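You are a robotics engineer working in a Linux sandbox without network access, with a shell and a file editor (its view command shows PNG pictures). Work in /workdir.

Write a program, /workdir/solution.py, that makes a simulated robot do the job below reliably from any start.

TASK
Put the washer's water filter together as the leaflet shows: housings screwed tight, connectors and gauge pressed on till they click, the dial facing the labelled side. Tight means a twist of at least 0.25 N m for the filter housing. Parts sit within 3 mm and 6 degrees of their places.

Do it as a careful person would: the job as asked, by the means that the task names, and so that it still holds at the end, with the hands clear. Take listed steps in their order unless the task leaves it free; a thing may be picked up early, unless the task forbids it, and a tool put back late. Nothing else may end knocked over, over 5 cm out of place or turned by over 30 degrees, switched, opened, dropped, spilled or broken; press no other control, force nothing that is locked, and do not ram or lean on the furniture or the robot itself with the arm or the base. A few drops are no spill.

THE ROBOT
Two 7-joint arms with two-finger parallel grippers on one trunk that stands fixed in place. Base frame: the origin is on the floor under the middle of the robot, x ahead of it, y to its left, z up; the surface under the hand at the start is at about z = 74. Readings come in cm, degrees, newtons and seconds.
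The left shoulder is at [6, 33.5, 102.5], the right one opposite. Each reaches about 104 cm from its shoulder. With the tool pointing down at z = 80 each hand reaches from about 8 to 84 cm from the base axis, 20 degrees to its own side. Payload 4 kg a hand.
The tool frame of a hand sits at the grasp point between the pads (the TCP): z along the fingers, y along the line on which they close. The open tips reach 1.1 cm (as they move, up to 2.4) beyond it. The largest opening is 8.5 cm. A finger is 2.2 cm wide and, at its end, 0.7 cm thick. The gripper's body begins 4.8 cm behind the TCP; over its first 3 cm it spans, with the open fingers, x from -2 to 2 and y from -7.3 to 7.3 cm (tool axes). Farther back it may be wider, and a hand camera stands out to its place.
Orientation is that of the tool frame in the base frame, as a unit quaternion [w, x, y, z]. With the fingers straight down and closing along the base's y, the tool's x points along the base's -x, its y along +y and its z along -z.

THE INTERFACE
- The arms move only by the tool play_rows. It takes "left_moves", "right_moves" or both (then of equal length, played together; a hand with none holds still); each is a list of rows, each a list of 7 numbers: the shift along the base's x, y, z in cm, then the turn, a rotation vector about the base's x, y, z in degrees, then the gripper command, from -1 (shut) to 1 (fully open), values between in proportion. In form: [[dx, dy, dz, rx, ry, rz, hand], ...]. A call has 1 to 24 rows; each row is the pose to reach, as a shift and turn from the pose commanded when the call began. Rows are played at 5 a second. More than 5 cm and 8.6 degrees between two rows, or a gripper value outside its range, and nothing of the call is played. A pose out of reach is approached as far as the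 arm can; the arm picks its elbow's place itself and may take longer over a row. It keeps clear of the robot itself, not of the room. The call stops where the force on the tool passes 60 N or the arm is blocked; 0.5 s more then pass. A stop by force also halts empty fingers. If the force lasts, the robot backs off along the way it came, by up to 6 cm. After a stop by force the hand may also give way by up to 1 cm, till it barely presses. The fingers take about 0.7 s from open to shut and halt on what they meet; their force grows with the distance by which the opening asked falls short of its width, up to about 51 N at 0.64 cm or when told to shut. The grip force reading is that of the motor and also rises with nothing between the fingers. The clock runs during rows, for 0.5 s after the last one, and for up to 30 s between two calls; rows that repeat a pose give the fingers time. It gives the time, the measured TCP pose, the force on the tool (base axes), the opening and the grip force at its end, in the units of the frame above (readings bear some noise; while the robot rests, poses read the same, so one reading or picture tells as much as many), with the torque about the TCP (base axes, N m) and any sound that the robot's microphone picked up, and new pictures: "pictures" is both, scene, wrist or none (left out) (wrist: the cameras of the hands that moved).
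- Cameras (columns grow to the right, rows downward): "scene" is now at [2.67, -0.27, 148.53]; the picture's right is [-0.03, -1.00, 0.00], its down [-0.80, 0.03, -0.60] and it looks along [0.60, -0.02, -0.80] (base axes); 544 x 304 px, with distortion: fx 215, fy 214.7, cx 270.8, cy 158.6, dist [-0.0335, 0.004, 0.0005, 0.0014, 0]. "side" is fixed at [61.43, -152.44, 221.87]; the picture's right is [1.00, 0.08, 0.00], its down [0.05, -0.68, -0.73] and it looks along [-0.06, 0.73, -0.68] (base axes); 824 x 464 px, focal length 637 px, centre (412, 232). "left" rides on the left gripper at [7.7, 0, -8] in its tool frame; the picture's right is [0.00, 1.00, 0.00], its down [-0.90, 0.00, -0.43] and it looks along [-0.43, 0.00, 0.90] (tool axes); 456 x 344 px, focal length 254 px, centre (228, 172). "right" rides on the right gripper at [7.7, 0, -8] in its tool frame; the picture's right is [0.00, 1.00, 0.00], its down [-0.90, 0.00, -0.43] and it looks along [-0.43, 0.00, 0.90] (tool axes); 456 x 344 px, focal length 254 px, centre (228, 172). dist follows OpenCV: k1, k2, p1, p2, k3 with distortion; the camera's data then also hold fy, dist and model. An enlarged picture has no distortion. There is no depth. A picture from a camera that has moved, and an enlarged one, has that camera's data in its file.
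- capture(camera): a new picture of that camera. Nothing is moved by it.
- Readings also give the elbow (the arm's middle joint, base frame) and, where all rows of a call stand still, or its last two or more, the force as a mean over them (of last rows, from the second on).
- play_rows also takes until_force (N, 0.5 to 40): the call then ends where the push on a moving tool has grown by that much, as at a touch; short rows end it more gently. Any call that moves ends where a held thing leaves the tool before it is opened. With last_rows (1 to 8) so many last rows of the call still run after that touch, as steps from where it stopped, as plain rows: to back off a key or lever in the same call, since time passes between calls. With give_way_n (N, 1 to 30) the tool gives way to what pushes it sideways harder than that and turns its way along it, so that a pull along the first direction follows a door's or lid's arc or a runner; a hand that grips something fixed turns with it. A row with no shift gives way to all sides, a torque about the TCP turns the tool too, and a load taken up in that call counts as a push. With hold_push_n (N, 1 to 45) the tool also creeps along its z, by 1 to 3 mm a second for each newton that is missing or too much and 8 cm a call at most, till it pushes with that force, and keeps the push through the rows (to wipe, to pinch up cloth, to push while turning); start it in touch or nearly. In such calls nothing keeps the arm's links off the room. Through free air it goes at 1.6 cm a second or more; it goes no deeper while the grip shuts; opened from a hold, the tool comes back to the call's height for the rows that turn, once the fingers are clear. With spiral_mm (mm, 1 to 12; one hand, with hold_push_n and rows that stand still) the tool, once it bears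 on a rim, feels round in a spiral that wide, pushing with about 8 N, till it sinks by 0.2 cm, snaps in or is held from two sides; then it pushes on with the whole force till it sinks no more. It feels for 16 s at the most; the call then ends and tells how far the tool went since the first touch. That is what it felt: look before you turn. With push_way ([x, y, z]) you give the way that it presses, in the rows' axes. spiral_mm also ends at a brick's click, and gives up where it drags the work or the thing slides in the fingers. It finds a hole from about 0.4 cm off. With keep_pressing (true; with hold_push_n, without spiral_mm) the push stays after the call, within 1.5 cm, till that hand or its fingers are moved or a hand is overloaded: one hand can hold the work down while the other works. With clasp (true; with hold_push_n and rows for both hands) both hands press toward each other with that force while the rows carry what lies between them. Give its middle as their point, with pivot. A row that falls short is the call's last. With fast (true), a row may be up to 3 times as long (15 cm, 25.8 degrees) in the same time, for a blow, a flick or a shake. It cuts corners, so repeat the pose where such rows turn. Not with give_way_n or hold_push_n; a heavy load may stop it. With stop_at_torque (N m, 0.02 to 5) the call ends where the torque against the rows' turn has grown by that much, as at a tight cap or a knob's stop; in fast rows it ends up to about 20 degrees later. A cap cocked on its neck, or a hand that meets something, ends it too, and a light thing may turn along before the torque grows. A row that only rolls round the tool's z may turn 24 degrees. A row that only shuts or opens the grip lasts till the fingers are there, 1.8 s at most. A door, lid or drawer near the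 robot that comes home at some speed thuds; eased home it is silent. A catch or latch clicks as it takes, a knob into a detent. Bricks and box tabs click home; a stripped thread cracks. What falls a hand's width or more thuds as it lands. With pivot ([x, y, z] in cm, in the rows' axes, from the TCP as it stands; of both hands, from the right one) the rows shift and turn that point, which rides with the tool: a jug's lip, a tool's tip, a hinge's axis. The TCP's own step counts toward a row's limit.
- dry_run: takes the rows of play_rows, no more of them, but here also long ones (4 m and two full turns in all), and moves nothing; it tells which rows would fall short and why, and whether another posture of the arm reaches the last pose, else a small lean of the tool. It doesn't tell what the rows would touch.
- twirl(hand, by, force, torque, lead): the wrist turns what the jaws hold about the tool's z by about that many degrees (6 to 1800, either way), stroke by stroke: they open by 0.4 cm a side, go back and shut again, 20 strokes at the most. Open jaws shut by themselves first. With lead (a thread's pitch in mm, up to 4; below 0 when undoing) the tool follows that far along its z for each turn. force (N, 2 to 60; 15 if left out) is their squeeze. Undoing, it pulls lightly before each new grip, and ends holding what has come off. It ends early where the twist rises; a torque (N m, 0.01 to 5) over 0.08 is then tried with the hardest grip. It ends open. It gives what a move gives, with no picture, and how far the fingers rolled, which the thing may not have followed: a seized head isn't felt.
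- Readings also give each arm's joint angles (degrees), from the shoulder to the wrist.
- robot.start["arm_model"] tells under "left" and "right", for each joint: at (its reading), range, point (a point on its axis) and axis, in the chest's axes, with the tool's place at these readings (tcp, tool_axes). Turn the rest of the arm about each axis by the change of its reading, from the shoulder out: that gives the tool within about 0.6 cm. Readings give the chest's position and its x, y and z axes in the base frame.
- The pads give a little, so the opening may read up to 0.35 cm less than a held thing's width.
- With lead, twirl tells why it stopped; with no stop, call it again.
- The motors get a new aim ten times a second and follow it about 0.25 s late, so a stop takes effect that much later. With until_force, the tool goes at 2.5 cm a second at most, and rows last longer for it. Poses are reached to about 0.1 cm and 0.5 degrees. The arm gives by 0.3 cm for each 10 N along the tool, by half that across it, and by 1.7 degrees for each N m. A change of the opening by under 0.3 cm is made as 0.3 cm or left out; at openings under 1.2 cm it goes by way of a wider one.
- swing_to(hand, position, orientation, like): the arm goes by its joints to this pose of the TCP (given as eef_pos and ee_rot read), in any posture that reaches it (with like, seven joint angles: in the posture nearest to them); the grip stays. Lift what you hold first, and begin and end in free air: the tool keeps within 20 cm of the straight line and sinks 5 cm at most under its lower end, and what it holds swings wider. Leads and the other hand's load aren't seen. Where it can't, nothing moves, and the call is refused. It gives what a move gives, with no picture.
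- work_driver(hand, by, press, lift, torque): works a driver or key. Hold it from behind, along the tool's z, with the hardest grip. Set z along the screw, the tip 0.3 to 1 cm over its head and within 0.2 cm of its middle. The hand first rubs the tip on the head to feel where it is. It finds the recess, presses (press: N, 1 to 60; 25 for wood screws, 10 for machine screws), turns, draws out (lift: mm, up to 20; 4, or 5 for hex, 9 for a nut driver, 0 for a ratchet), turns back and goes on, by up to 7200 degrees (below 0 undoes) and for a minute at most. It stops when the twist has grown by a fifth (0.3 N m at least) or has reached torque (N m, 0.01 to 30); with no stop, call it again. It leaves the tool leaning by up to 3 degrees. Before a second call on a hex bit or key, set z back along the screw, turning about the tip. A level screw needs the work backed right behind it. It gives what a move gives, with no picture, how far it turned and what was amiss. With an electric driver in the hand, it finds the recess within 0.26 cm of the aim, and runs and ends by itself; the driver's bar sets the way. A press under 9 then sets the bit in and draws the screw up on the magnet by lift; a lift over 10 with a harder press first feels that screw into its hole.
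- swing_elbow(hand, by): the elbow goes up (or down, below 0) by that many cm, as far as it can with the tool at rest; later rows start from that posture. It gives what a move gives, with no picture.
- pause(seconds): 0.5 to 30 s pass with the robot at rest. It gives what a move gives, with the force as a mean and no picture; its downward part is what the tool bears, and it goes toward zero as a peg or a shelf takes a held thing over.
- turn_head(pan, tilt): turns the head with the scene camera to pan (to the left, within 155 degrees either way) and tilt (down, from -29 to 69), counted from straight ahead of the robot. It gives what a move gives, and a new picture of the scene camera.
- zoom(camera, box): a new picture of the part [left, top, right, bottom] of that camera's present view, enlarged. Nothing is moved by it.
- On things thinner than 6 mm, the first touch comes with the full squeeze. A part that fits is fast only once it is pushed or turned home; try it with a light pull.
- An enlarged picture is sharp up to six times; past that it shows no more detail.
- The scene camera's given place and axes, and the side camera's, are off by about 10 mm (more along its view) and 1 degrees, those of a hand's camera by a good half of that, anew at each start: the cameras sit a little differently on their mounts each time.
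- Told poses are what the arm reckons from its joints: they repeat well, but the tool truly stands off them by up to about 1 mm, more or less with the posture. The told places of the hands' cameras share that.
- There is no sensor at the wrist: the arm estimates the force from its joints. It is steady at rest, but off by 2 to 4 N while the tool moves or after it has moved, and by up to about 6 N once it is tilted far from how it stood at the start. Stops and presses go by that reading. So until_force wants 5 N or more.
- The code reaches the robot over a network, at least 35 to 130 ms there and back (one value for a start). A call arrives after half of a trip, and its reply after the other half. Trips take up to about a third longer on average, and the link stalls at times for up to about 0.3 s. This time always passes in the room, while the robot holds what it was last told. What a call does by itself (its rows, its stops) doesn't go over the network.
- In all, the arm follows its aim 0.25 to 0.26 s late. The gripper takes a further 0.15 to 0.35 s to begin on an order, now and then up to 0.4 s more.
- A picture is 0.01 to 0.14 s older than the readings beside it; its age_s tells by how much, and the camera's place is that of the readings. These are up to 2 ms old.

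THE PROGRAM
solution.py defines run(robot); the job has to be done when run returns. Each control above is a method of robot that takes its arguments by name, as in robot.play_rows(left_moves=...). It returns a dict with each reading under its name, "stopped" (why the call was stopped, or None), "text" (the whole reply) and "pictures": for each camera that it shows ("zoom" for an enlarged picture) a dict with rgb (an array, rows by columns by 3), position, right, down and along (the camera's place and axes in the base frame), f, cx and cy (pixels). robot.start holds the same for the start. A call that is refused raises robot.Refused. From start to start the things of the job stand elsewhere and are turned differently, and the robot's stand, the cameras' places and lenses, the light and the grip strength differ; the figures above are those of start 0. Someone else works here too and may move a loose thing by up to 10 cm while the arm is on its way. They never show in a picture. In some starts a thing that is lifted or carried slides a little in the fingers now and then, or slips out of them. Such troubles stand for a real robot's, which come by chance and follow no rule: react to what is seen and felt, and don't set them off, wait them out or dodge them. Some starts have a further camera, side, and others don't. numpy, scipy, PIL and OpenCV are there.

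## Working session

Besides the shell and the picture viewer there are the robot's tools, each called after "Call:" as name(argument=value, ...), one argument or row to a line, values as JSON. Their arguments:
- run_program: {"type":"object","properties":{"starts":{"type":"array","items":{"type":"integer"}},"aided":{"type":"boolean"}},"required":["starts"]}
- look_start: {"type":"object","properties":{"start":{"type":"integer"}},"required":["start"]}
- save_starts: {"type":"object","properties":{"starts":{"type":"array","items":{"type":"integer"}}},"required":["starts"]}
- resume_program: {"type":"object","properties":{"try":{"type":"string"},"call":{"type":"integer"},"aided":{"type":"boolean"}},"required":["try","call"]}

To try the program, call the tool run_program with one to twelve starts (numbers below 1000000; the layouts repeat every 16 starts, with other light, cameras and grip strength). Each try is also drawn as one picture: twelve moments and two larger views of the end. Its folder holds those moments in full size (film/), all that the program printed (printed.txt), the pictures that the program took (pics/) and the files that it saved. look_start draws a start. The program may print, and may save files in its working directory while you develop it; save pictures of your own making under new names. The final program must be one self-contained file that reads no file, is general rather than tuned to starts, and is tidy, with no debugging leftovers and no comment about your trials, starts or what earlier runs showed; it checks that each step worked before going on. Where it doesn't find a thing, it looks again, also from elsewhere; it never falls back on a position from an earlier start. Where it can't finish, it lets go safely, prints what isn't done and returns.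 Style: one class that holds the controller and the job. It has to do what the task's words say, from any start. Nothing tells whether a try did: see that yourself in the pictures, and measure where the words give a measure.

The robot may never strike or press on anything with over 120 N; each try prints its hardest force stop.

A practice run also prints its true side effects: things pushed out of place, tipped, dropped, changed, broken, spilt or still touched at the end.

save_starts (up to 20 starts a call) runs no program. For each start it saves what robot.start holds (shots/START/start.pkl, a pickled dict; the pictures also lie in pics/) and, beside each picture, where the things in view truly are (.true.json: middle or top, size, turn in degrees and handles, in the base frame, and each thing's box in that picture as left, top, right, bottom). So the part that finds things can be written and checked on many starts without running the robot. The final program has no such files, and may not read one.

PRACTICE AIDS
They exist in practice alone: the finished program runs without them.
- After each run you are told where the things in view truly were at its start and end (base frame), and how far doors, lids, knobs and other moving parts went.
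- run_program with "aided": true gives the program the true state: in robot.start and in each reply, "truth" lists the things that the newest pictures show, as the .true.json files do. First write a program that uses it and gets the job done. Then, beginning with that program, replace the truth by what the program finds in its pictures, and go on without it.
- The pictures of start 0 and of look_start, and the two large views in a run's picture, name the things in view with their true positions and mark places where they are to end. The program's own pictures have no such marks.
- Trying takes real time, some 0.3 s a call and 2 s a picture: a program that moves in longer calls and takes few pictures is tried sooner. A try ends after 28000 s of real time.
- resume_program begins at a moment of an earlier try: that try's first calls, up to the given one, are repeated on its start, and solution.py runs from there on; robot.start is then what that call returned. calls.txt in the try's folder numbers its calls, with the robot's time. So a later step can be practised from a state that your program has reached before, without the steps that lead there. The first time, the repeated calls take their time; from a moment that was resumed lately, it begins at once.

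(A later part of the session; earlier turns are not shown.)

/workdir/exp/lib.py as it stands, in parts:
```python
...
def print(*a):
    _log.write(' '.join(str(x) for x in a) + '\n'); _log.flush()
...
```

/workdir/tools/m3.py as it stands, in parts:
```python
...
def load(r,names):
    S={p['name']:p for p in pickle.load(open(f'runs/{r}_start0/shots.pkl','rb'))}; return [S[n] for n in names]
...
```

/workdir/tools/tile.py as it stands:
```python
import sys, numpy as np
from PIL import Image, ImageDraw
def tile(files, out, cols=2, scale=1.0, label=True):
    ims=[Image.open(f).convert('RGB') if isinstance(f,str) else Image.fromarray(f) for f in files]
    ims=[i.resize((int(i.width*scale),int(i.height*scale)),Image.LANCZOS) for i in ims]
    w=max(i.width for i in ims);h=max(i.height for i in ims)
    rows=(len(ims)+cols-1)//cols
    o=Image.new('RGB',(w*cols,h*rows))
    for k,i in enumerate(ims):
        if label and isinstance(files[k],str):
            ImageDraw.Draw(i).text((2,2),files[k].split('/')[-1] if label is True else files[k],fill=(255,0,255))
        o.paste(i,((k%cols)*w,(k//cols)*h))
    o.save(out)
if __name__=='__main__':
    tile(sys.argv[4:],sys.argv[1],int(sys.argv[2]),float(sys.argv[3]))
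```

Call:
run_program(
  starts=[20,29,18,31,16,17,19,23,24,25,26,28],
  aided=true,
)

```text
start 20: the program ran to its end; ended at 67 s after 60 calls; force stops 0; side effects: none; picture: runs/017_start20/film.png
truly, at the start (base frame, cm): sealing ring middle [72.5, 15.7, 75.4], turned -90.0 degrees; sediment cartridge middle [53.9, -29.3, 78.0], turned -35.0 degrees; sealing ring middle [72.5, 7.0, 75.4], turned -90.0 degrees; carbon cartridge middle [58.6, -39.2, 78.0], turned -122.0 degrees; sealing ring middle [72.5, -1.7, 75.4], turned -90.0 degrees; resin cartridge middle [45.1, -6.9, 78.0], turned 66.0 degrees; mesh strainer middle [76.2, -9.9, 74.7], turned 91.0 degrees; filter housing middle [43.5, 9.1, 76.8], turned 46.0 degrees; filter housing middle [38.8, 26.9, 76.8], turned -123.0 degrees; filter housing middle [59.2, 33.1, 76.8], turned 75.0 degrees; inlet connector middle [67.4, -19.5, 75.4], turned 93.0 degrees; outlet connector middle [90.6, -32.1, 75.4], turned -118.0 degrees; pressure gauge middle [75.5, -16.4, 75.5], turned 77.0 degrees
truly, at the end (base frame, cm): sealing ring middle [72.5, 15.7, 75.4], turned -90.0 degrees; sediment cartridge middle [53.9, -29.3, 78.0], turned -35.0 degrees; sealing ring middle [72.5, 7.0, 75.4], turned -90.0 degrees; carbon cartridge middle [58.6, -39.2, 78.0], turned -122.0 degrees; sealing ring middle [72.5, -1.7, 75.4], turned -90.0 degrees; resin cartridge middle [45.1, -6.9, 78.0], turned 66.0 degrees; filter housing middle [43.5, 9.1, 76.8], turned 46.0 degrees; filter housing middle [38.8, 26.9, 76.8], turned -123.0 degrees; filter housing middle [59.2, 33.1, 76.8], turned 75.0 degrees; inlet connector middle [67.4, -19.5, 75.4], turned 93.0 degrees; outlet connector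 middle [90.6, -32.1, 75.4], turned -118.0 degrees; pressure gauge middle [75.5, -16.4, 75.5], turned 77.0 degrees; leaflet middle [89.4, 11.6, 87.3], turned -93.0 degrees

start 29: the program ran to its end; ended at 72 s after 60 calls; force stops 0; side effects: none; picture: runs/017_start29/film.png
truly, at the start (base frame, cm): sealing ring middle [72.5, 15.7, 75.4], turned -90.0 degrees; sediment cartridge middle [42.5, -13.3, 78.0], turned -32.0 degrees; sealing ring middle [72.5, 7.0, 75.4], turned -90.0 degrees; carbon cartridge middle [59.5, -33.1, 78.0], turned 28.0 degrees; sealing ring middle [72.5, -1.7, 75.4], turned -90.0 degrees; resin cartridge middle [81.0, -5.9, 78.0], turned -82.0 degrees; mesh strainer middle [45.8, -31.2, 75.6], turned -79.0 degrees; filter housing middle [46.5, 0.5, 76.8], turned -13.0 degrees; filter housing middle [55.7, 36.9, 76.8], turned -11.0 degrees; filter housing middle [73.6, 35.5, 76.8], turned -160.0 degrees; inlet connector middle [76.7, -36.8, 75.4], turned -103.0 degrees; outlet connector middle [49.8, -13.4, 75.4], turned -81.0 degrees; pressure gauge middle [65.1, -23.5, 75.1], turned 158.0 degrees
truly, at the end (base frame, cm): sealing ring middle [72.5, 15.7, 75.4], turned -90.0 degrees; sediment cartridge middle [42.5, -13.3, 78.0], turned -32.0 degrees; sealing ring middle [72.5, 7.0, 75.4], turned -90.0 degrees; carbon cartridge middle [59.5, -33.1, 78.0], turned 28.0 degrees; sealing ring middle [72.5, -1.7, 75.4], turned -90.0 degrees; resin cartridge middle [81.0, -5.9, 78.0], turned -82.0 degrees; mesh strainer middle [45.8, -31.2, 75.6], turned -79.0 degrees; filter housing middle [46.5, 0.5, 76.8], turned -13.0 degrees; filter housing middle [55.7, 36.9, 76.8], turned -11.0 degrees; filter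 housing middle [73.6, 35.5, 76.8], turned -160.0 degrees; inlet connector middle [76.7, -36.8, 75.4], turned -103.0 degrees; outlet connector middle [49.8, -13.4, 75.4], turned -81.0 degrees; pressure gauge middle [65.1, -23.5, 75.1], turned 158.0 degrees; leaflet middle [95.8, 2.1, 87.3], turned -92.0 degrees

start 18: the program ran to its end; ended at 68 s after 61 calls; force stops 0; side effects: none; picture: runs/017_start18/film.png
truly, at the start (base frame, cm): sealing ring middle [72.5, 5.7, 75.4], turned -90.0 degrees; sediment cartridge middle [75.7, -46.9, 78.0], turned -50.0 degrees; sealing ring middle [72.5, -3.0, 75.4], turned -90.0 degrees; carbon cartridge middle [62.4, -44.3, 78.0], turned 157.0 degrees; sealing ring middle [72.5, -11.7, 75.4], turned -90.0 degrees; resin cartridge middle [48.6, -19.3, 78.0], turned -104.0 degrees; mesh strainer middle [68.2, -16.2, 74.7], turned 91.0 degrees; filter housing middle [56.1, 19.5, 76.8], turned 128.0 degrees; filter housing middle [42.4, -1.8, 76.8], turned -65.0 degrees; filter housing middle [78.9, 24.6, 76.8], turned 150.0 degrees; inlet connector middle [59.9, -35.5, 75.4], turned 86.0 degrees; outlet connector middle [79.5, -17.6, 75.4], turned 86.0 degrees; pressure gauge middle [85.6, -38.9, 75.0], turned -75.0 degrees
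truly, at the end (base frame, cm): sealing ring middle [72.5, 5.7, 75.4], turned -90.0 degrees; sediment cartridge middle [75.7, -46.9, 78.0], turned -50.0 degrees; sealing ring middle [72.5, -3.0, 75.4], turned -90.0 degrees; carbon cartridge middle [62.4, -44.3, 78.0], turned 157.0 degrees; sealing ring middle [72.5, -11.7, 75.4], turned -90.0 degrees; resin cartridge middle [48.6, -19.3, 78.0], turned -104.0 degrees; mesh strainer middle [68.2, -16.2, 74.7], turned 91.0 degrees; filter housing middle [56.1, 19.5, 76.8], turned 128.0 degrees; filter housing middle [42.4, -1.8, 76.8], turned -65.0 degrees; filter housing middle [78.9, 24.6, 76.8], turned 150.0 degrees; inlet connector middle [59.9, -35.5, 75.4], turned 86.0 degrees; outlet connector middle [79.5, -17.6, 75.4], turned 86.0 degrees; pressure gauge middle [85.6, -38.9, 75.0], turned -75.0 degrees

start 31: the program ran to its end; ended at 63 s after 58 calls; force stops 0; side effects: none; picture: runs/017_start31/film.png
truly, at the start (base frame, cm): sealing ring middle [72.5, 5.7, 75.4], turned -90.0 degrees; sediment cartridge middle [47.3, -21.2, 78.0], turned 47.0 degrees; sealing ring middle [72.5, -3.0, 75.4], turned -90.0 degrees; carbon cartridge middle [80.2, -40.8, 78.0], turned 121.0 degrees; sealing ring middle [72.4, -11.9, 75.4], turned -90.0 degrees; resin cartridge middle [80.1, -32.5, 78.0], turned -124.0 degrees; mesh strainer middle [54.1, -11.2, 74.7], turned -90.0 degrees; filter housing middle [67.2, 21.3, 76.8], turned -112.0 degrees; filter housing middle [41.6, 13.8, 76.8], turned 107.0 degrees; filter housing middle [53.8, 19.0, 76.8], turned 162.0 degrees; inlet connector middle [56.4, -52.5, 75.4], turned -96.0 degrees; outlet connector middle [40.0, -22.9,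 75.4], turned 88.0 degrees; pressure gauge middle [46.1, -4.8, 75.0], turned -136.0 degrees
truly, at the end (base frame, cm): sealing ring middle [72.5, 5.7, 75.4], turned -90.0 degrees; sediment cartridge middle [47.3, -21.2, 78.0], turned 47.0 degrees; sealing ring middle [72.5, -3.0, 75.4], turned -90.0 degrees; carbon cartridge middle [80.2, -40.8, 78.0], turned 121.0 degrees; sealing ring middle [72.4, -11.9, 75.4], turned -90.0 degrees; resin cartridge middle [80.1, -32.5, 78.0], turned -124.0 degrees; mesh strainer middle [54.1, -11.2, 74.7], turned -90.0 degrees; filter housing middle [67.2, 21.3, 76.8], turned -112.0 degrees; filter housing middle [41.6, 13.8, 76.8], turned 107.0 degrees; filter housing middle [53.8, 19.0, 76.8], turned 162.0 degrees; inlet connector middle [56.4, -52.5, 75.4], turned -96.0 degrees; outlet connector middle [40.0, -22.9, 75.4], turned 88.0 degrees; pressure gauge middle [46.1, -4.8, 75.0], turned -136.0 degrees

start 16: the program ran to its end; ended at 73 s after 61 calls; force stops 0; side effects: none; picture: runs/017_start16/film.png
truly, at the start (base frame, cm): sealing ring middle [67.5, 10.7, 75.4], turned -90.0 degrees; sediment cartridge middle [72.0, -33.7, 78.0], turned 159.0 degrees; sealing ring middle [67.5, 2.0, 75.4], turned -90.0 degrees; carbon cartridge middle [78.9, -28.6, 78.0], turned -29.0 degrees; sealing ring middle [67.5, -6.7, 75.4], turned -90.0 degrees; resin cartridge middle [62.5, -31.5, 78.0], turned -56.0 degrees; mesh strainer middle [49.5, -31.3, 75.6], turned 34.0 degrees; filter housing middle [40.3, 6.8, 76.8], turned 65.0 degrees; filter housing middle [58.2, 25.2, 76.8], turned -79.0 degrees; filter housing middle [73.2, 33.5, 76.8], turned 87.0 degrees; inlet connector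 middle [77.0, -41.1, 75.4], turned 151.0 degrees; outlet connector middle [34.4, -26.0, 75.4], turned -124.0 degrees; pressure gauge middle [41.5, -5.4, 75.0], turned 3.0 degrees
truly, at the end (base frame, cm): sealing ring middle [67.5, 10.7, 75.4], turned -90.0 degrees; sediment cartridge middle [72.0, -33.7, 78.0], turned 159.0 degrees; sealing ring middle [67.5, 2.0, 75.4], turned -90.0 degrees; carbon cartridge middle [78.9, -28.6, 78.0], turned -29.0 degrees; sealing ring middle [67.5, -6.7, 75.4], turned -90.0 degrees; resin cartridge middle [62.5, -31.5, 78.0], turned -56.0 degrees; mesh strainer middle [49.5, -31.3, 75.6], turned 34.0 degrees; filter housing middle [40.3, 6.8, 76.8], turned 65.0 degrees; filter housing middle [58.2, 25.2, 76.8], turned -79.0 degrees; filter housing middle [73.2, 33.5, 76.8], turned 87.0 degrees; outlet connector middle [34.4, -26.0, 75.4], turned -124.0 degrees; pressure gauge middle [41.5, -5.4, 75.0], turned 3.0 degrees

start 17: the program ran to its end; ended at 76 s after 61 calls; force stops 0; side effects: none; picture: runs/017_start17/film.png
truly, at the start (base frame, cm): sealing ring middle [67.5, 20.7, 75.4], turned -90.0 degrees; sediment cartridge middle [42.6, -33.0, 78.0], turned 127.0 degrees; sealing ring middle [67.5, 12.0, 75.4], turned -90.0 degrees; carbon cartridge middle [53.5, -21.5, 78.0], turned 104.0 degrees; sealing ring middle [67.5, 3.3, 75.4], turned -90.0 degrees; resin cartridge middle [66.2, -22.1, 78.0], turned -103.0 degrees; mesh strainer middle [61.5, -38.1, 75.6], turned -144.0 degrees; filter housing middle [40.5, 23.7, 76.8], turned 35.0 degrees; filter housing middle [47.5, 40.8, 76.8], turned 19.0 degrees; filter housing middle [69.5, 47.7, 76.8], turned -111.0 degrees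; inlet connector middle [82.2, -13.3, 75.4], turned 175.0 degrees; outlet connector middle [53.2, -30.6, 75.4], turned -85.0 degrees; pressure gauge middle [35.8, -16.1, 75.0], turned -163.0 degrees
truly, at the end (base frame, cm): sealing ring middle [67.5, 20.7, 75.4], turned -90.0 degrees; sediment cartridge middle [42.6, -33.0, 78.0], turned 127.0 degrees; sealing ring middle [67.5, 12.0, 75.4], turned -90.0 degrees; carbon cartridge middle [53.5, -21.5, 78.0], turned 104.0 degrees; sealing ring middle [67.5, 3.3, 75.4], turned -90.0 degrees; resin cartridge middle [66.2, -22.1, 78.0], turned -103.0 degrees; mesh strainer middle [61.5, -38.1, 75.6], turned -144.0 degrees; filter housing middle [40.5, 23.7, 76.8], turned 35.0 degrees; filter housing middle [47.5, 40.8, 76.8], turned 19.0 degrees; filter housing middle [69.5, 47.7, 76.8], turned -111.0 degrees; inlet connector middle [82.2, -13.3, 75.4], turned 175.0 degrees; outlet connector middle [53.2, -30.6, 75.4], turned -85.0 degrees; pressure gauge middle [35.8, -16.1, 75.0], turned -163.0 degrees

start 19: the program ran to its end; ended at 67 s after 61 calls; force stops 0; side effects: none; picture: runs/017_start19/film.png
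truly, at the start (base frame, cm): sealing ring middle [67.5, 15.7, 75.4], turned -90.0 degrees; sediment cartridge middle [69.5, -38.0, 78.0], turned -32.0 degrees; sealing ring middle [67.5, 7.0, 75.4], turned -90.0 degrees; carbon cartridge middle [39.3, -21.3, 78.0], turned 112.0 degrees; sealing ring middle [67.5, -1.7, 75.4], turned -90.0 degrees; resin cartridge middle [48.3, 4.0, 78.0], turned 31.0 degrees; mesh strainer middle [42.1, -2.0, 75.6], turned -156.0 degrees; filter housing middle [70.2, 29.2, 76.8], turned -87.0 degrees; filter housing middle [46.0, 40.9, 76.8], turned -123.0 degrees; filter housing middle [40.6, 20.7, 76.8], turned 24.0 degrees; inlet connector middle [71.1, -15.8, 75.4], turned -2.0 degrees; outlet connector middle [52.7, -26.6, 75.4], turned -154.0 degrees; pressure gauge middle [75.1, 6.3, 75.0], turned 171.0 degrees
truly, at the end (base frame, cm): sealing ring middle [67.5, 15.7, 75.4], turned -90.0 degrees; sediment cartridge middle [69.5, -38.0, 78.0], turned -32.0 degrees; sealing ring middle [67.5, 7.0, 75.4], turned -90.0 degrees; carbon cartridge middle [39.3, -21.3, 78.0], turned 112.0 degrees; sealing ring middle [67.5, -1.7, 75.4], turned -90.0 degrees; resin cartridge middle [48.3, 4.0, 78.0], turned 31.0 degrees; mesh strainer middle [42.1, -2.0, 75.6], turned -156.0 degrees; filter housing middle [70.2, 29.2, 76.8], turned -87.0 degrees; filter housing middle [46.0, 40.9, 76.8], turned -123.0 degrees; filter housing middle [40.6, 20.7, 76.8], turned 24.0 degrees; inlet connector middle [71.1, -15.8, 75.4], turned -2.0 degrees; outlet connector middle [52.7, -26.6, 75.4], turned -154.0 degrees; pressure gauge middle [75.1, 6.3, 75.0], turned 171.0 degrees; leaflet middle [91.2, 1.9, 87.3], turned -85.0 degrees

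start 23: the program ran to its end; ended at 73 s after 61 calls; force stops 0; side effects: none; picture: runs/017_start23/film.png
truly, at the start (base frame, cm): sealing ring middle [67.5, 20.7, 75.4], turned -90.0 degrees; sediment cartridge middle [51.4, -38.7, 78.0], turned 16.0 degrees; sealing ring middle [67.5, 12.0, 75.4], turned -90.0 degrees; carbon cartridge middle [77.1, -24.1, 78.0], turned 87.0 degrees; sealing ring middle [67.5, 3.3, 75.4], turned -90.0 degrees; resin cartridge middle [66.7, -26.3, 78.0], turned 71.0 degrees; mesh strainer middle [71.9, -19.1, 75.6], turned -89.0 degrees; filter housing middle [73.8, 32.3, 76.8], turned -19.0 degrees; filter housing middle [59.1, 37.4, 76.8], turned -168.0 degrees; filter housing middle [34.0, 22.0, 76.8], turned 93.0 degrees; inlet connector middle [39.1, -2.5, 75.4], turned 152.0 degrees; outlet connector middle [58.6, -21.1, 75.4], turned -66.0 degrees; pressure gauge middle [43.8, 5.2, 75.0], turned -107.0 degrees
truly, at the end (base frame, cm): sealing ring middle [67.5, 20.7, 75.4], turned -90.0 degrees; sediment cartridge middle [51.4, -38.7, 78.0], turned 16.0 degrees; sealing ring middle [67.5, 12.0, 75.4], turned -90.0 degrees; carbon cartridge middle [77.1, -24.1, 78.0], turned 87.0 degrees; sealing ring middle [67.5, 3.3, 75.4], turned -90.0 degrees; resin cartridge middle [66.7, -26.3, 78.0], turned 71.0 degrees; mesh strainer middle [71.9, -19.1, 75.6], turned -89.0 degrees; filter housing middle [73.8, 32.3, 76.8], turned -19.0 degrees; filter housing middle [59.1, 37.4, 76.8], turned -168.0 degrees; filter housing middle [34.0, 22.0, 76.8], turned 93.0 degrees; inlet connector middle [39.1, -2.5, 75.4], turned 152.0 degrees; outlet connector middle [58.6, -21.1, 75.4], turned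 -66.0 degrees; pressure gauge middle [43.8, 5.2, 75.0], turned -107.0 degrees

start 24: the program ran to its end; ended at 63 s after 60 calls; force stops 0; side effects: none; picture: runs/017_start24/film.png
truly, at the start (base frame, cm): sealing ring middle [72.5, 15.7, 75.4], turned -90.0 degrees; sediment cartridge middle [75.2, -29.9, 78.0], turned 107.0 degrees; sealing ring middle [72.5, 7.0, 75.4], turned -90.0 degrees; carbon cartridge middle [80.9, 9.0, 78.0], turned -108.0 degrees; sealing ring middle [72.5, -1.7, 75.4], turned -90.0 degrees; resin cartridge middle [49.4, -1.9, 78.0], turned -46.0 degrees; mesh strainer middle [45.1, -18.6, 75.6], turned -22.0 degrees; filter housing middle [68.6, 37.8, 76.8], turned -118.0 degrees; filter housing middle [51.8, 38.7, 76.8], turned 91.0 degrees; filter housing middle [60.2, 26.8, 76.8], turned -173.0 degrees; inlet connector middle [81.7, -31.2, 75.4], turned -91.0 degrees; outlet connector middle [63.7, -34.1, 75.4], turned -119.0 degrees; pressure gauge middle [64.7, -22.9, 75.0], turned -23.0 degrees
truly, at the end (base frame, cm): sealing ring middle [72.5, 15.7, 75.4], turned -90.0 degrees; sealing ring middle [72.5, 7.0, 75.4], turned -90.0 degrees; carbon cartridge middle [80.9, 9.0, 78.0], turned -108.0 degrees; sealing ring middle [72.5, -1.7, 75.4], turned -90.0 degrees; resin cartridge middle [49.4, -1.9, 78.0], turned -46.0 degrees; mesh strainer middle [45.1, -18.6, 75.6], turned -22.0 degrees; filter housing middle [68.6, 37.8, 76.8], turned -118.0 degrees; filter housing middle [51.8, 38.7, 76.8], turned 91.0 degrees; filter housing middle [60.2, 26.8, 76.8], turned -173.0 degrees; outlet connector middle [63.7, -34.1, 75.4], turned -119.0 degrees; pressure gauge middle [64.7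, -22.9, 75.0], turned -23.0 degrees

start 25: the program ran to its end; ended at 69 s after 61 calls; force stops 0; side effects: none; picture: runs/017_start25/film.png
truly, at the start (base frame, cm): sealing ring middle [72.5, 5.7, 75.4], turned -90.0 degrees; sediment cartridge middle [79.6, -23.3, 78.0], turned -106.0 degrees; sealing ring middle [72.5, -3.0, 75.4], turned -90.0 degrees; carbon cartridge middle [45.5, -38.6, 78.0], turned 44.0 degrees; sealing ring middle [72.5, -11.7, 75.4], turned -90.0 degrees; resin cartridge middle [68.5, -41.9, 78.0], turned 9.0 degrees; mesh strainer middle [86.6, -49.9, 75.6], turned -128.0 degrees; filter housing middle [49.3, -5.4, 76.8], turned 109.0 degrees; filter housing middle [68.8, 20.6, 76.8], turned 50.0 degrees; filter housing middle [49.7, 23.8, 76.8], turned -114.0 degrees; inlet connector middle [80.9, -40.1, 75.4], turned 145.0 degrees; outlet connector middle [56.5, -49.2, 75.4], turned -23.0 degrees; pressure gauge middle [45.0, -16.8, 75.0], turned 132.0 degrees
truly, at the end (base frame, cm): sealing ring middle [72.5, 5.7, 75.4], turned -90.0 degrees; sediment cartridge middle [79.6, -23.3, 78.0], turned -106.0 degrees; sealing ring middle [72.5, -3.0, 75.4], turned -90.0 degrees; carbon cartridge middle [45.5, -38.6, 78.0], turned 44.0 degrees; sealing ring middle [72.5, -11.7, 75.4], turned -90.0 degrees; resin cartridge middle [68.5, -41.9, 78.0], turned 9.0 degrees; mesh strainer middle [86.6, -49.9, 75.6], turned -128.0 degrees; filter housing middle [49.3, -5.4, 76.8], turned 109.0 degrees; filter housing middle [68.8, 20.6, 76.8], turned 50.0 degrees; filter housing middle [49.7, 23.8, 76.8], turned -114.0 degrees; inlet connector middle [80.9, -40.1, 75.4], turned 145.0 degrees; outlet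 connector middle [56.5, -49.2, 75.4], turned -23.0 degrees; pressure gauge middle [45.0, -16.8, 75.0], turned 132.0 degrees; leaflet middle [95.9, 0.9, 87.3], turned -97.0 degrees

start 26: the program ran to its end; ended at 71 s after 60 calls; force stops 0; side effects: none; picture: runs/017_start26/film.png
truly, at the start (base frame, cm): sealing ring middle [72.5, 15.7, 75.4], turned -90.0 degrees; sediment cartridge middle [79.2, -12.5, 78.0], turned 155.0 degrees; sealing ring middle [72.5, 7.0, 75.4], turned -90.0 degrees; carbon cartridge middle [69.5, -29.4, 78.0], turned -72.0 degrees; sealing ring middle [72.5, -1.7, 75.4], turned -90.0 degrees; resin cartridge middle [59.3, -25.9, 78.0], turned 159.0 degrees; mesh strainer middle [45.5, -21.0, 75.6], turned -125.0 degrees; filter housing middle [46.6, 15.5, 76.8], turned -40.0 degrees; filter housing middle [63.2, 29.3, 76.8], turned 108.0 degrees; filter housing middle [75.1, 32.2, 76.8], turned 47.0 degrees; inlet connector middle [78.6, -29.2, 75.4], turned 18.0 degrees; outlet connector middle [86.5, -34.5, 75.4], turned -1.0 degrees; pressure gauge middle [82.7, -20.8, 75.0], turned 157.0 degrees
truly, at the end (base frame, cm): sealing ring middle [72.5, 15.7, 75.4], turned -90.0 degrees; sealing ring middle [72.5, 7.0, 75.4], turned -90.0 degrees; carbon cartridge middle [69.5, -29.4, 78.0], turned -72.0 degrees; sealing ring middle [72.5, -1.7, 75.4], turned -90.0 degrees; resin cartridge middle [59.3, -25.9, 78.0], turned 159.0 degrees; mesh strainer middle [45.5, -21.0, 75.6], turned -125.0 degrees; filter housing middle [46.6, 15.5, 76.8], turned -40.0 degrees; filter housing middle [63.2, 29.3, 76.8], turned 108.0 degrees

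start 28: the program ran to its end; ended at 68 s after 63 calls; force stops 0; side effects: none; picture: runs/017_start28/film.png
truly, at the start (base frame, cm): sealing ring middle [67.5, 10.7, 75.4], turned -90.0 degrees; sediment cartridge middle [48.2, -31.5, 78.0], turned 79.0 degrees; sealing ring middle [67.5, 2.0, 75.4], turned -90.0 degrees; carbon cartridge middle [56.9, -41.9, 78.0], turned 167.0 degrees; sealing ring middle [67.5, -6.7, 75.4], turned -90.0 degrees; resin cartridge middle [58.8, -34.5, 78.0], turned -37.0 degrees; mesh strainer middle [61.5, -27.3, 75.6], turned 23.0 degrees; filter housing middle [68.8, 42.3, 76.8], turned -172.0 degrees; filter housing middle [75.1, 17.8, 76.8], turned 79.0 degrees; filter housing middle [75.7, 29.6, 76.8], turned -2.0 degrees; inlet connector middle [75.3, -10.2, 75.4], turned 151.0 degrees; outlet connector middle [42.9, -23.5, 75.4], turned -145.0 degrees; pressure gauge middle [67.2, -41.7, 75.0], turned -67.0 degrees
truly, at the end (base frame, cm): sealing ring middle [67.5, 10.7, 75.4], turned -90.0 degrees; sediment cartridge middle [48.2, -31.5, 78.0], turned 79.0 degrees; sealing ring middle [67.5, 2.0, 75.4], turned -90.0 degrees; carbon cartridge middle [56.9, -41.9, 78.0], turned 167.0 degrees; sealing ring middle [67.5, -6.7, 75.4], turned -90.0 degrees; resin cartridge middle [58.8, -34.5, 78.0], turned -37.0 degrees; mesh strainer middle [61.5, -27.3, 75.6], turned 23.0 degrees; filter housing middle [68.8, 42.3, 76.8], turned -172.0 degrees; filter housing middle [75.1, 17.8, 76.8], turned 79.0 degrees; filter housing middle [75.7, 29.6, 76.8], turned -2.0 degrees; inlet connector middle [75.3, -10.2, 75.4], turned 151.0 degrees; outlet connector middle [42.9, -23.5, 75.4],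 turned -145.0 degrees; pressure gauge middle [67.2, -41.7, 75.0], turned -67.0 degrees; leaflet middle [91.2, -2.0, 87.3], turned -92.0 degrees
```

```bash
cd /workdir; for d in runs/017*; do echo $d $(tail -n 1 $d/calls.txt) swings $(grep -c SWING $d/log.txt); grep -E "STOP|Error|Refused" $d/log.txt | cut -c1-200; done
```

```text
runs/017_start16 61 73.1 s capture swings 3
runs/017_start17 61 76.2 s capture swings 4
runs/017_start18 61 67.6 s capture swings 6
runs/017_start19 61 67.3 s capture swings 4
runs/017_start20 60 66.8 s capture swings 3
runs/017_start23 61 73.4 s capture swings 4
runs/017_start24 60 63.4 s capture swings 3
runs/017_start25 61 68.5 s capture swings 6
runs/017_start26 60 71.2 s capture swings 3
runs/017_start28 63 68.0 s capture swings 6
runs/017_start29 60 71.5 s capture swings 3
runs/017_start31 58 63.0 s capture swings 3
```

```bash
cd /workdir; cat > /tmp/v.py <<'E'
import pickle,sys
sys.path.insert(0,'tools')
from tile import tile
out=[]
for st,names in ((20,['mesh strainer','inlet connector','pressure gauge']),(29,['pressure gauge','resin cartridge','outlet connector']),(18,['mesh strainer','outlet connector','pressure gauge']),(31,['mesh strainer','carbon cartridge','filter housing'])):
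    S=pickle.load(open(f'runs/017_start{st}/shots.pkl','rb'))
    for n in names:
        s=[s for s in S if s['name']==n][0]; out.append(s['rgb']); print(st,s['target'])
tile(out,'view/a.png',4,0.8)
E
python3 /tmp/v.py | cut -c1-220
```

```text
20 {'name': 'mesh strainer', 'centre': [76.2, -9.9, 74.7], 'size': [1.4, 1.4, 3.2], 'yaw': 91.0, 'tilt': 90, 'foot_top_z': [73.9, 75.5]}
20 {'name': 'inlet connector', 'centre': [67.4, -19.5, 75.4], 'size': [2.8, 2.8, 6.0], 'yaw': 93.0, 'tilt': 90, 'foot_top_z': [73.6, 77.2]}
20 {'name': 'pressure gauge', 'centre': [75.5, -16.4, 75.5], 'size': [4.2, 2.0, 6.7], 'yaw': 77.0, 'tilt': 98, 'foot_top_z': [74.0, 76.9]}
29 {'name': 'pressure gauge', 'centre': [65.1, -23.5, 75.1], 'size': [4.2, 2.0, 6.7], 'yaw': 158.0, 'tilt': 86, 'foot_top_z': [73.7, 76.4]}
29 {'name': 'resin cartridge', 'centre': [81.0, -5.9, 78.0], 'size': [3.8, 3.8, 8.0], 'yaw': -82.0, 'tilt': 0, 'foot_top_z': [74.0, 82.0]}
29 {'name': 'outlet connector', 'centre': [49.8, -13.4, 75.4], 'size': [2.8, 2.8, 6.0], 'yaw': -81.0, 'tilt': 90, 'foot_top_z': [74.0, 76.8]}
18 {'name': 'mesh strainer', 'centre': [68.2, -16.2, 74.7], 'size': [1.4, 1.4, 3.2], 'yaw': 91.0, 'tilt': 90, 'foot_top_z': [73.9, 75.5]}
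18 {'name': 'outlet connector', 'centre': [79.5, -17.6, 75.4], 'size': [2.8, 2.8, 6.0], 'yaw': 86.0, 'tilt': 90, 'foot_top_z': [74.0, 76.8]}
18 {'name': 'pressure gauge', 'centre': [85.6, -38.9, 75.0], 'size': [4.2, 2.0, 6.7], 'yaw': -75.0, 'tilt': 90, 'foot_top_z': [74.0, 76.0]}
31 {'name': 'mesh strainer', 'centre': [54.1, -11.2, 74.7], 'size': [1.4, 1.4, 3.2], 'yaw': -90.0, 'tilt': 90, 'foot_top_z': [73.7, 75.7]}
31 {'name': 'carbon cartridge', 'centre': [80.2, -40.8, 78.0], 'size': [3.8, 3.8, 8.0], 'yaw': 121.0, 'tilt': 0, 'foot_top_z': [74.0, 82.0]}
31 {'name': 'filter housing', 'centre': [41.6, 13.8, 76.8], 'size': [5.7, 5.7, 9.7], 'yaw': 107.0, 'tilt': 92, 'foot_top_z': [73.7, 79.8]}
```

View /workdir/view/a.png

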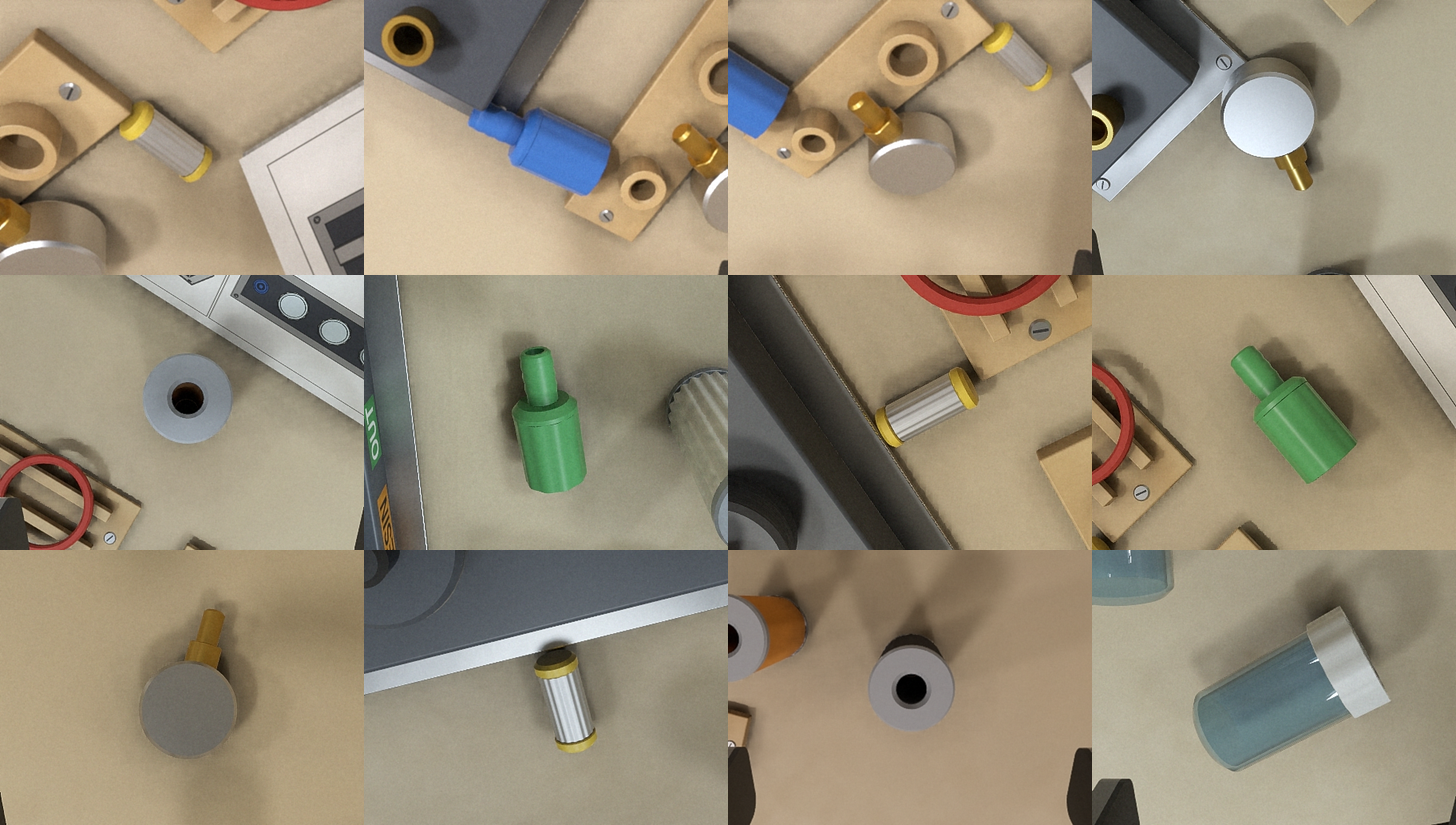

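```bash
cd /workdir; cat > /tmp/v.py <<'E'
import pickle,sys
sys.path.insert(0,'tools')
from tile import tile
out=[]
for st in (20,18,31,16,17,19,23,24):
    S=pickle.load(open(f'runs/017_start{st}/shots.pkl','rb'))
    s=[s for s in S if s['name']=='mesh strainer'][0]; out.append(s['rgb'][72:272,128:328]); print(st,s['position'],s['right'],s['target']['centre'],s['f'])
tile(out,'view/a.png',4,1.7)
E
python3 /tmp/v.py | cut -c1-220
```

```text
20 [65.42  0.8  92.21] [0.7047 0.7095 0.0037] [76.2, -9.9, 74.7] 866.5
18 [73.12 -7.61 95.42] [ 0.8657 -0.5005 -0.0058] [68.2, -16.2, 74.7] 858.0
31 [ 63.6  -13.74  95.33] [-0.2568 -0.9665  0.0047] [54.1, -11.2, 74.7] 856.8
16 [ 54.38 -22.53  96.31] [ 0.8673 -0.4978 -0.0017] [49.5, -31.3, 75.6] 860.6
17 [ 68.59 -30.99  96.24] [ 7.045e-01 -7.097e-01 -7.000e-04] [61.5, -38.1, 75.6] 856.8
19 [41.96  7.95 96.38] [ 1.0e+00  9.0e-04 -5.4e-03] [42.1, -2.0, 75.6] 860.5
23 [ 76.73 -10.32  96.34] [ 0.8667 -0.499  -0.0021] [71.9, -19.1, 75.6] 861.9
24 [ 52.02 -11.4   96.28] [ 0.7068 -0.7074  0.0024] [45.1, -18.6, 75.6] 860.5
```

View /workdir/view/a.png

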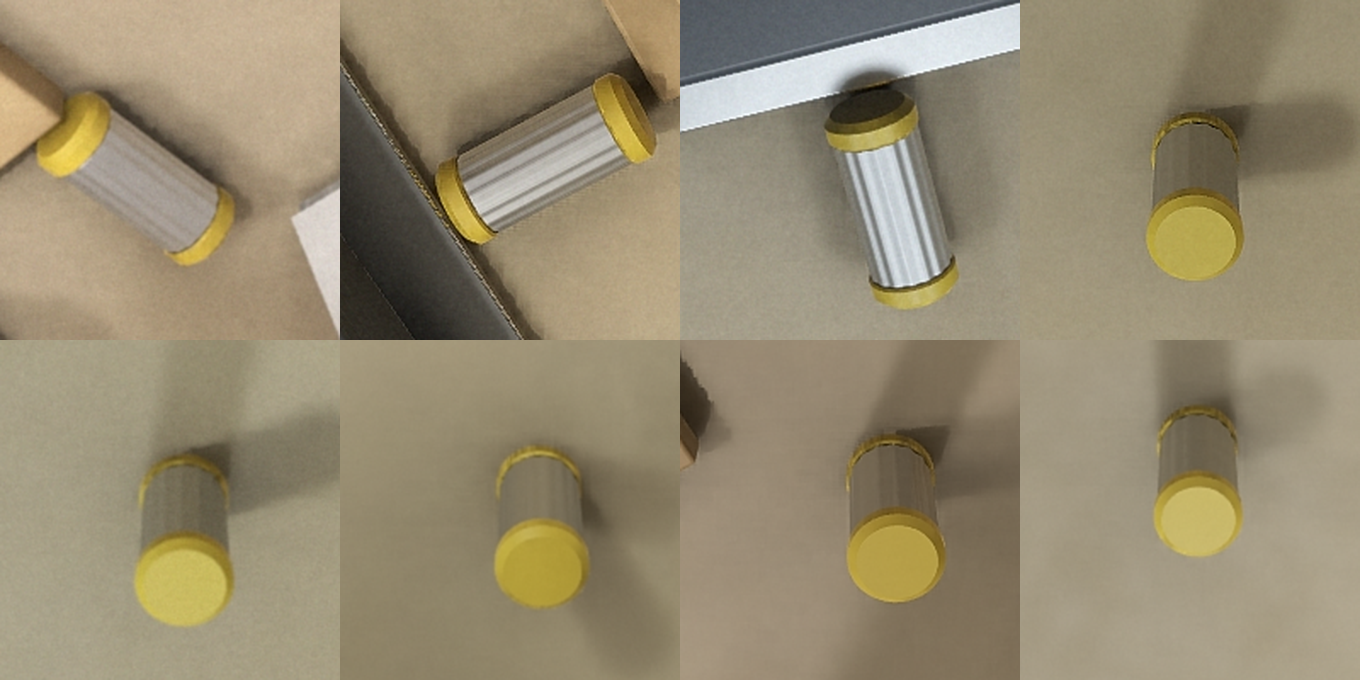

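```bash
cd /workdir
cat > /tmp/v.py <<'E'
import pickle,sys,glob,numpy as np
sys.path.insert(0,'tools')
for d in sorted(glob.glob('runs/017*')):
    S=pickle.load(open(d+'/shots.pkl','rb'))
    print(d[-2:],{(s['cam'],s['f'],s['cx'],s['cy'],'dist' in s) for s in S if s['name'] in('full','head')}, S[0]['along'],S[1]['along'], [s['name'][-1]+s['cam'][0] for s in S if 'cal' in s['name']])
from tile import tile
S=pickle.load(open('runs/017_start24/shots.pkl','rb'))
tile([s['rgb'] for s in S if 'cal' in s['name']],'view/a.png',4,0.7)
E
python3 /tmp/v.py | cut -c1-260
```

```text
16 {('scene', 215.1, 270.8, 158.6, True), ('right', 253.7, 228.0, 172.0, False), ('left', 253.7, 228.0, 172.0, False)} [ 6.408e-01 -6.000e-04 -7.677e-01] [ 6.408e-01 -6.000e-04 -7.677e-01] ['0l', '1l', '2l', '3l', '0r', '1r', '2r', '3r']
17 {('scene', 215.8, 270.8, 158.6, True), ('right', 253.7, 228.0, 172.0, False), ('left', 253.7, 228.0, 172.0, False)} [ 0.6415 -0.0008 -0.7671] [ 0.6415 -0.0008 -0.7671] ['0l', '1l', '2l', '3l', '0r', '1r', '2r', '3r']
18 {('scene', 260.6, 270.8, 158.6, True), ('right', 253.7, 228.0, 172.0, False), ('left', 253.7, 228.0, 172.0, False)} [ 6.422e-01  1.000e-04 -7.665e-01] [ 6.423e-01  1.000e-04 -7.665e-01] ['0l', '1l', '2l', '0r', '1r', '2r', '3r']
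19 {('scene', 257.7, 270.8, 158.6, True), ('right', 253.7, 228.0, 172.0, False), ('left', 253.7, 228.0, 172.0, False)} [ 6.44e-01  4.00e-04 -7.65e-01] [ 6.44e-01  4.00e-04 -7.65e-01] ['0l', '1l', '2l', '3l', '0r', '1r', '2r', '3r']
20 {('left', 253.7, 228.0, 172.0, False), ('right', 253.7, 228.0, 172.0, False), ('scene', 207.1, 270.8, 158.6, True)} [ 6.426e-01  6.000e-04 -7.662e-01] [ 6.426e-01  6.000e-04 -7.662e-01] ['0l', '1l', '2l', '3l', '0r', '1r', '2r', '3r']
23 {('right', 253.7, 228.0, 172.0, False), ('left', 253.7, 228.0, 172.0, False), ('scene', 248.1, 270.8, 158.6, True)} [ 6.415e-01 -5.000e-04 -7.671e-01] [ 6.416e-01 -5.000e-04 -7.671e-01] ['0l', '1l', '2l', '3l', '0r', '1r', '2r', '3r']
24 {('right', 253.7, 228.0, 172.0, False), ('left', 253.7, 228.0, 172.0, False), ('scene', 257.3, 270.8, 158.6, True)} [ 6.423e-01  5.000e-04 -7.665e-01] [ 6.423e-01  5.000e-04 -7.665e-01] ['0l', '1l', '2l', '3l', '0r', '1r', '2r', '3r']
25 {('right', 253.7, 228.0, 172.0, False), ('left', 253.7, 228.0, 172.0, False), ('scene', 215.4, 270.8, 158.6, True)} [ 0.642  -0.0012 -0.7667] [ 0.642  -0.0011 -0.7667] ['0l', '1l', '2l', '0r', '1r', '2r', '3r']
26 {('scene', 235.1, 270.8, 158.6, True), ('right', 253.7, 228.0, 172.0, False), ('left', 253.7, 228.0, 172.0, False)} [ 6.437e-01 -7.000e-04 -7.653e-01] [ 6.437e-01 -7.000e-04 -7.653e-01] ['0l', '1l', '2l', '3l', '0r', '1r', '2r', '3r']
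28 {('scene', 236.9, 270.8, 158.6, True), ('right', 253.7, 228.0, 172.0, False), ('left', 253.7, 228.0, 172.0, False)} [ 0.6422  0.001  -0.7666] [ 0.6422  0.001  -0.7666] ['0l', '1l', '2l', '3l', '0r', '1r', '2r', '3r']
29 {('right', 253.7, 228.0, 172.0, False), ('left', 253.7, 228.0, 172.0, False), ('scene', 276.4, 270.8, 158.6, True)} [ 6.424e-01 -1.000e-04 -7.664e-01] [ 6.424e-01 -1.000e-04 -7.663e-01] ['0l', '1l', '2l', '3l', '0r', '1r', '2r', '3r']
31 {('right', 253.7, 228.0, 172.0, False), ('left', 253.7, 228.0, 172.0, False), ('scene', 206.8, 270.8, 158.6, True)} [ 6.413e-01 -2.000e-04 -7.673e-01] [ 6.414e-01 -2.000e-04 -7.672e-01] ['0l', '1l', '2l', '0r', '1r', '2r', '3r']
```

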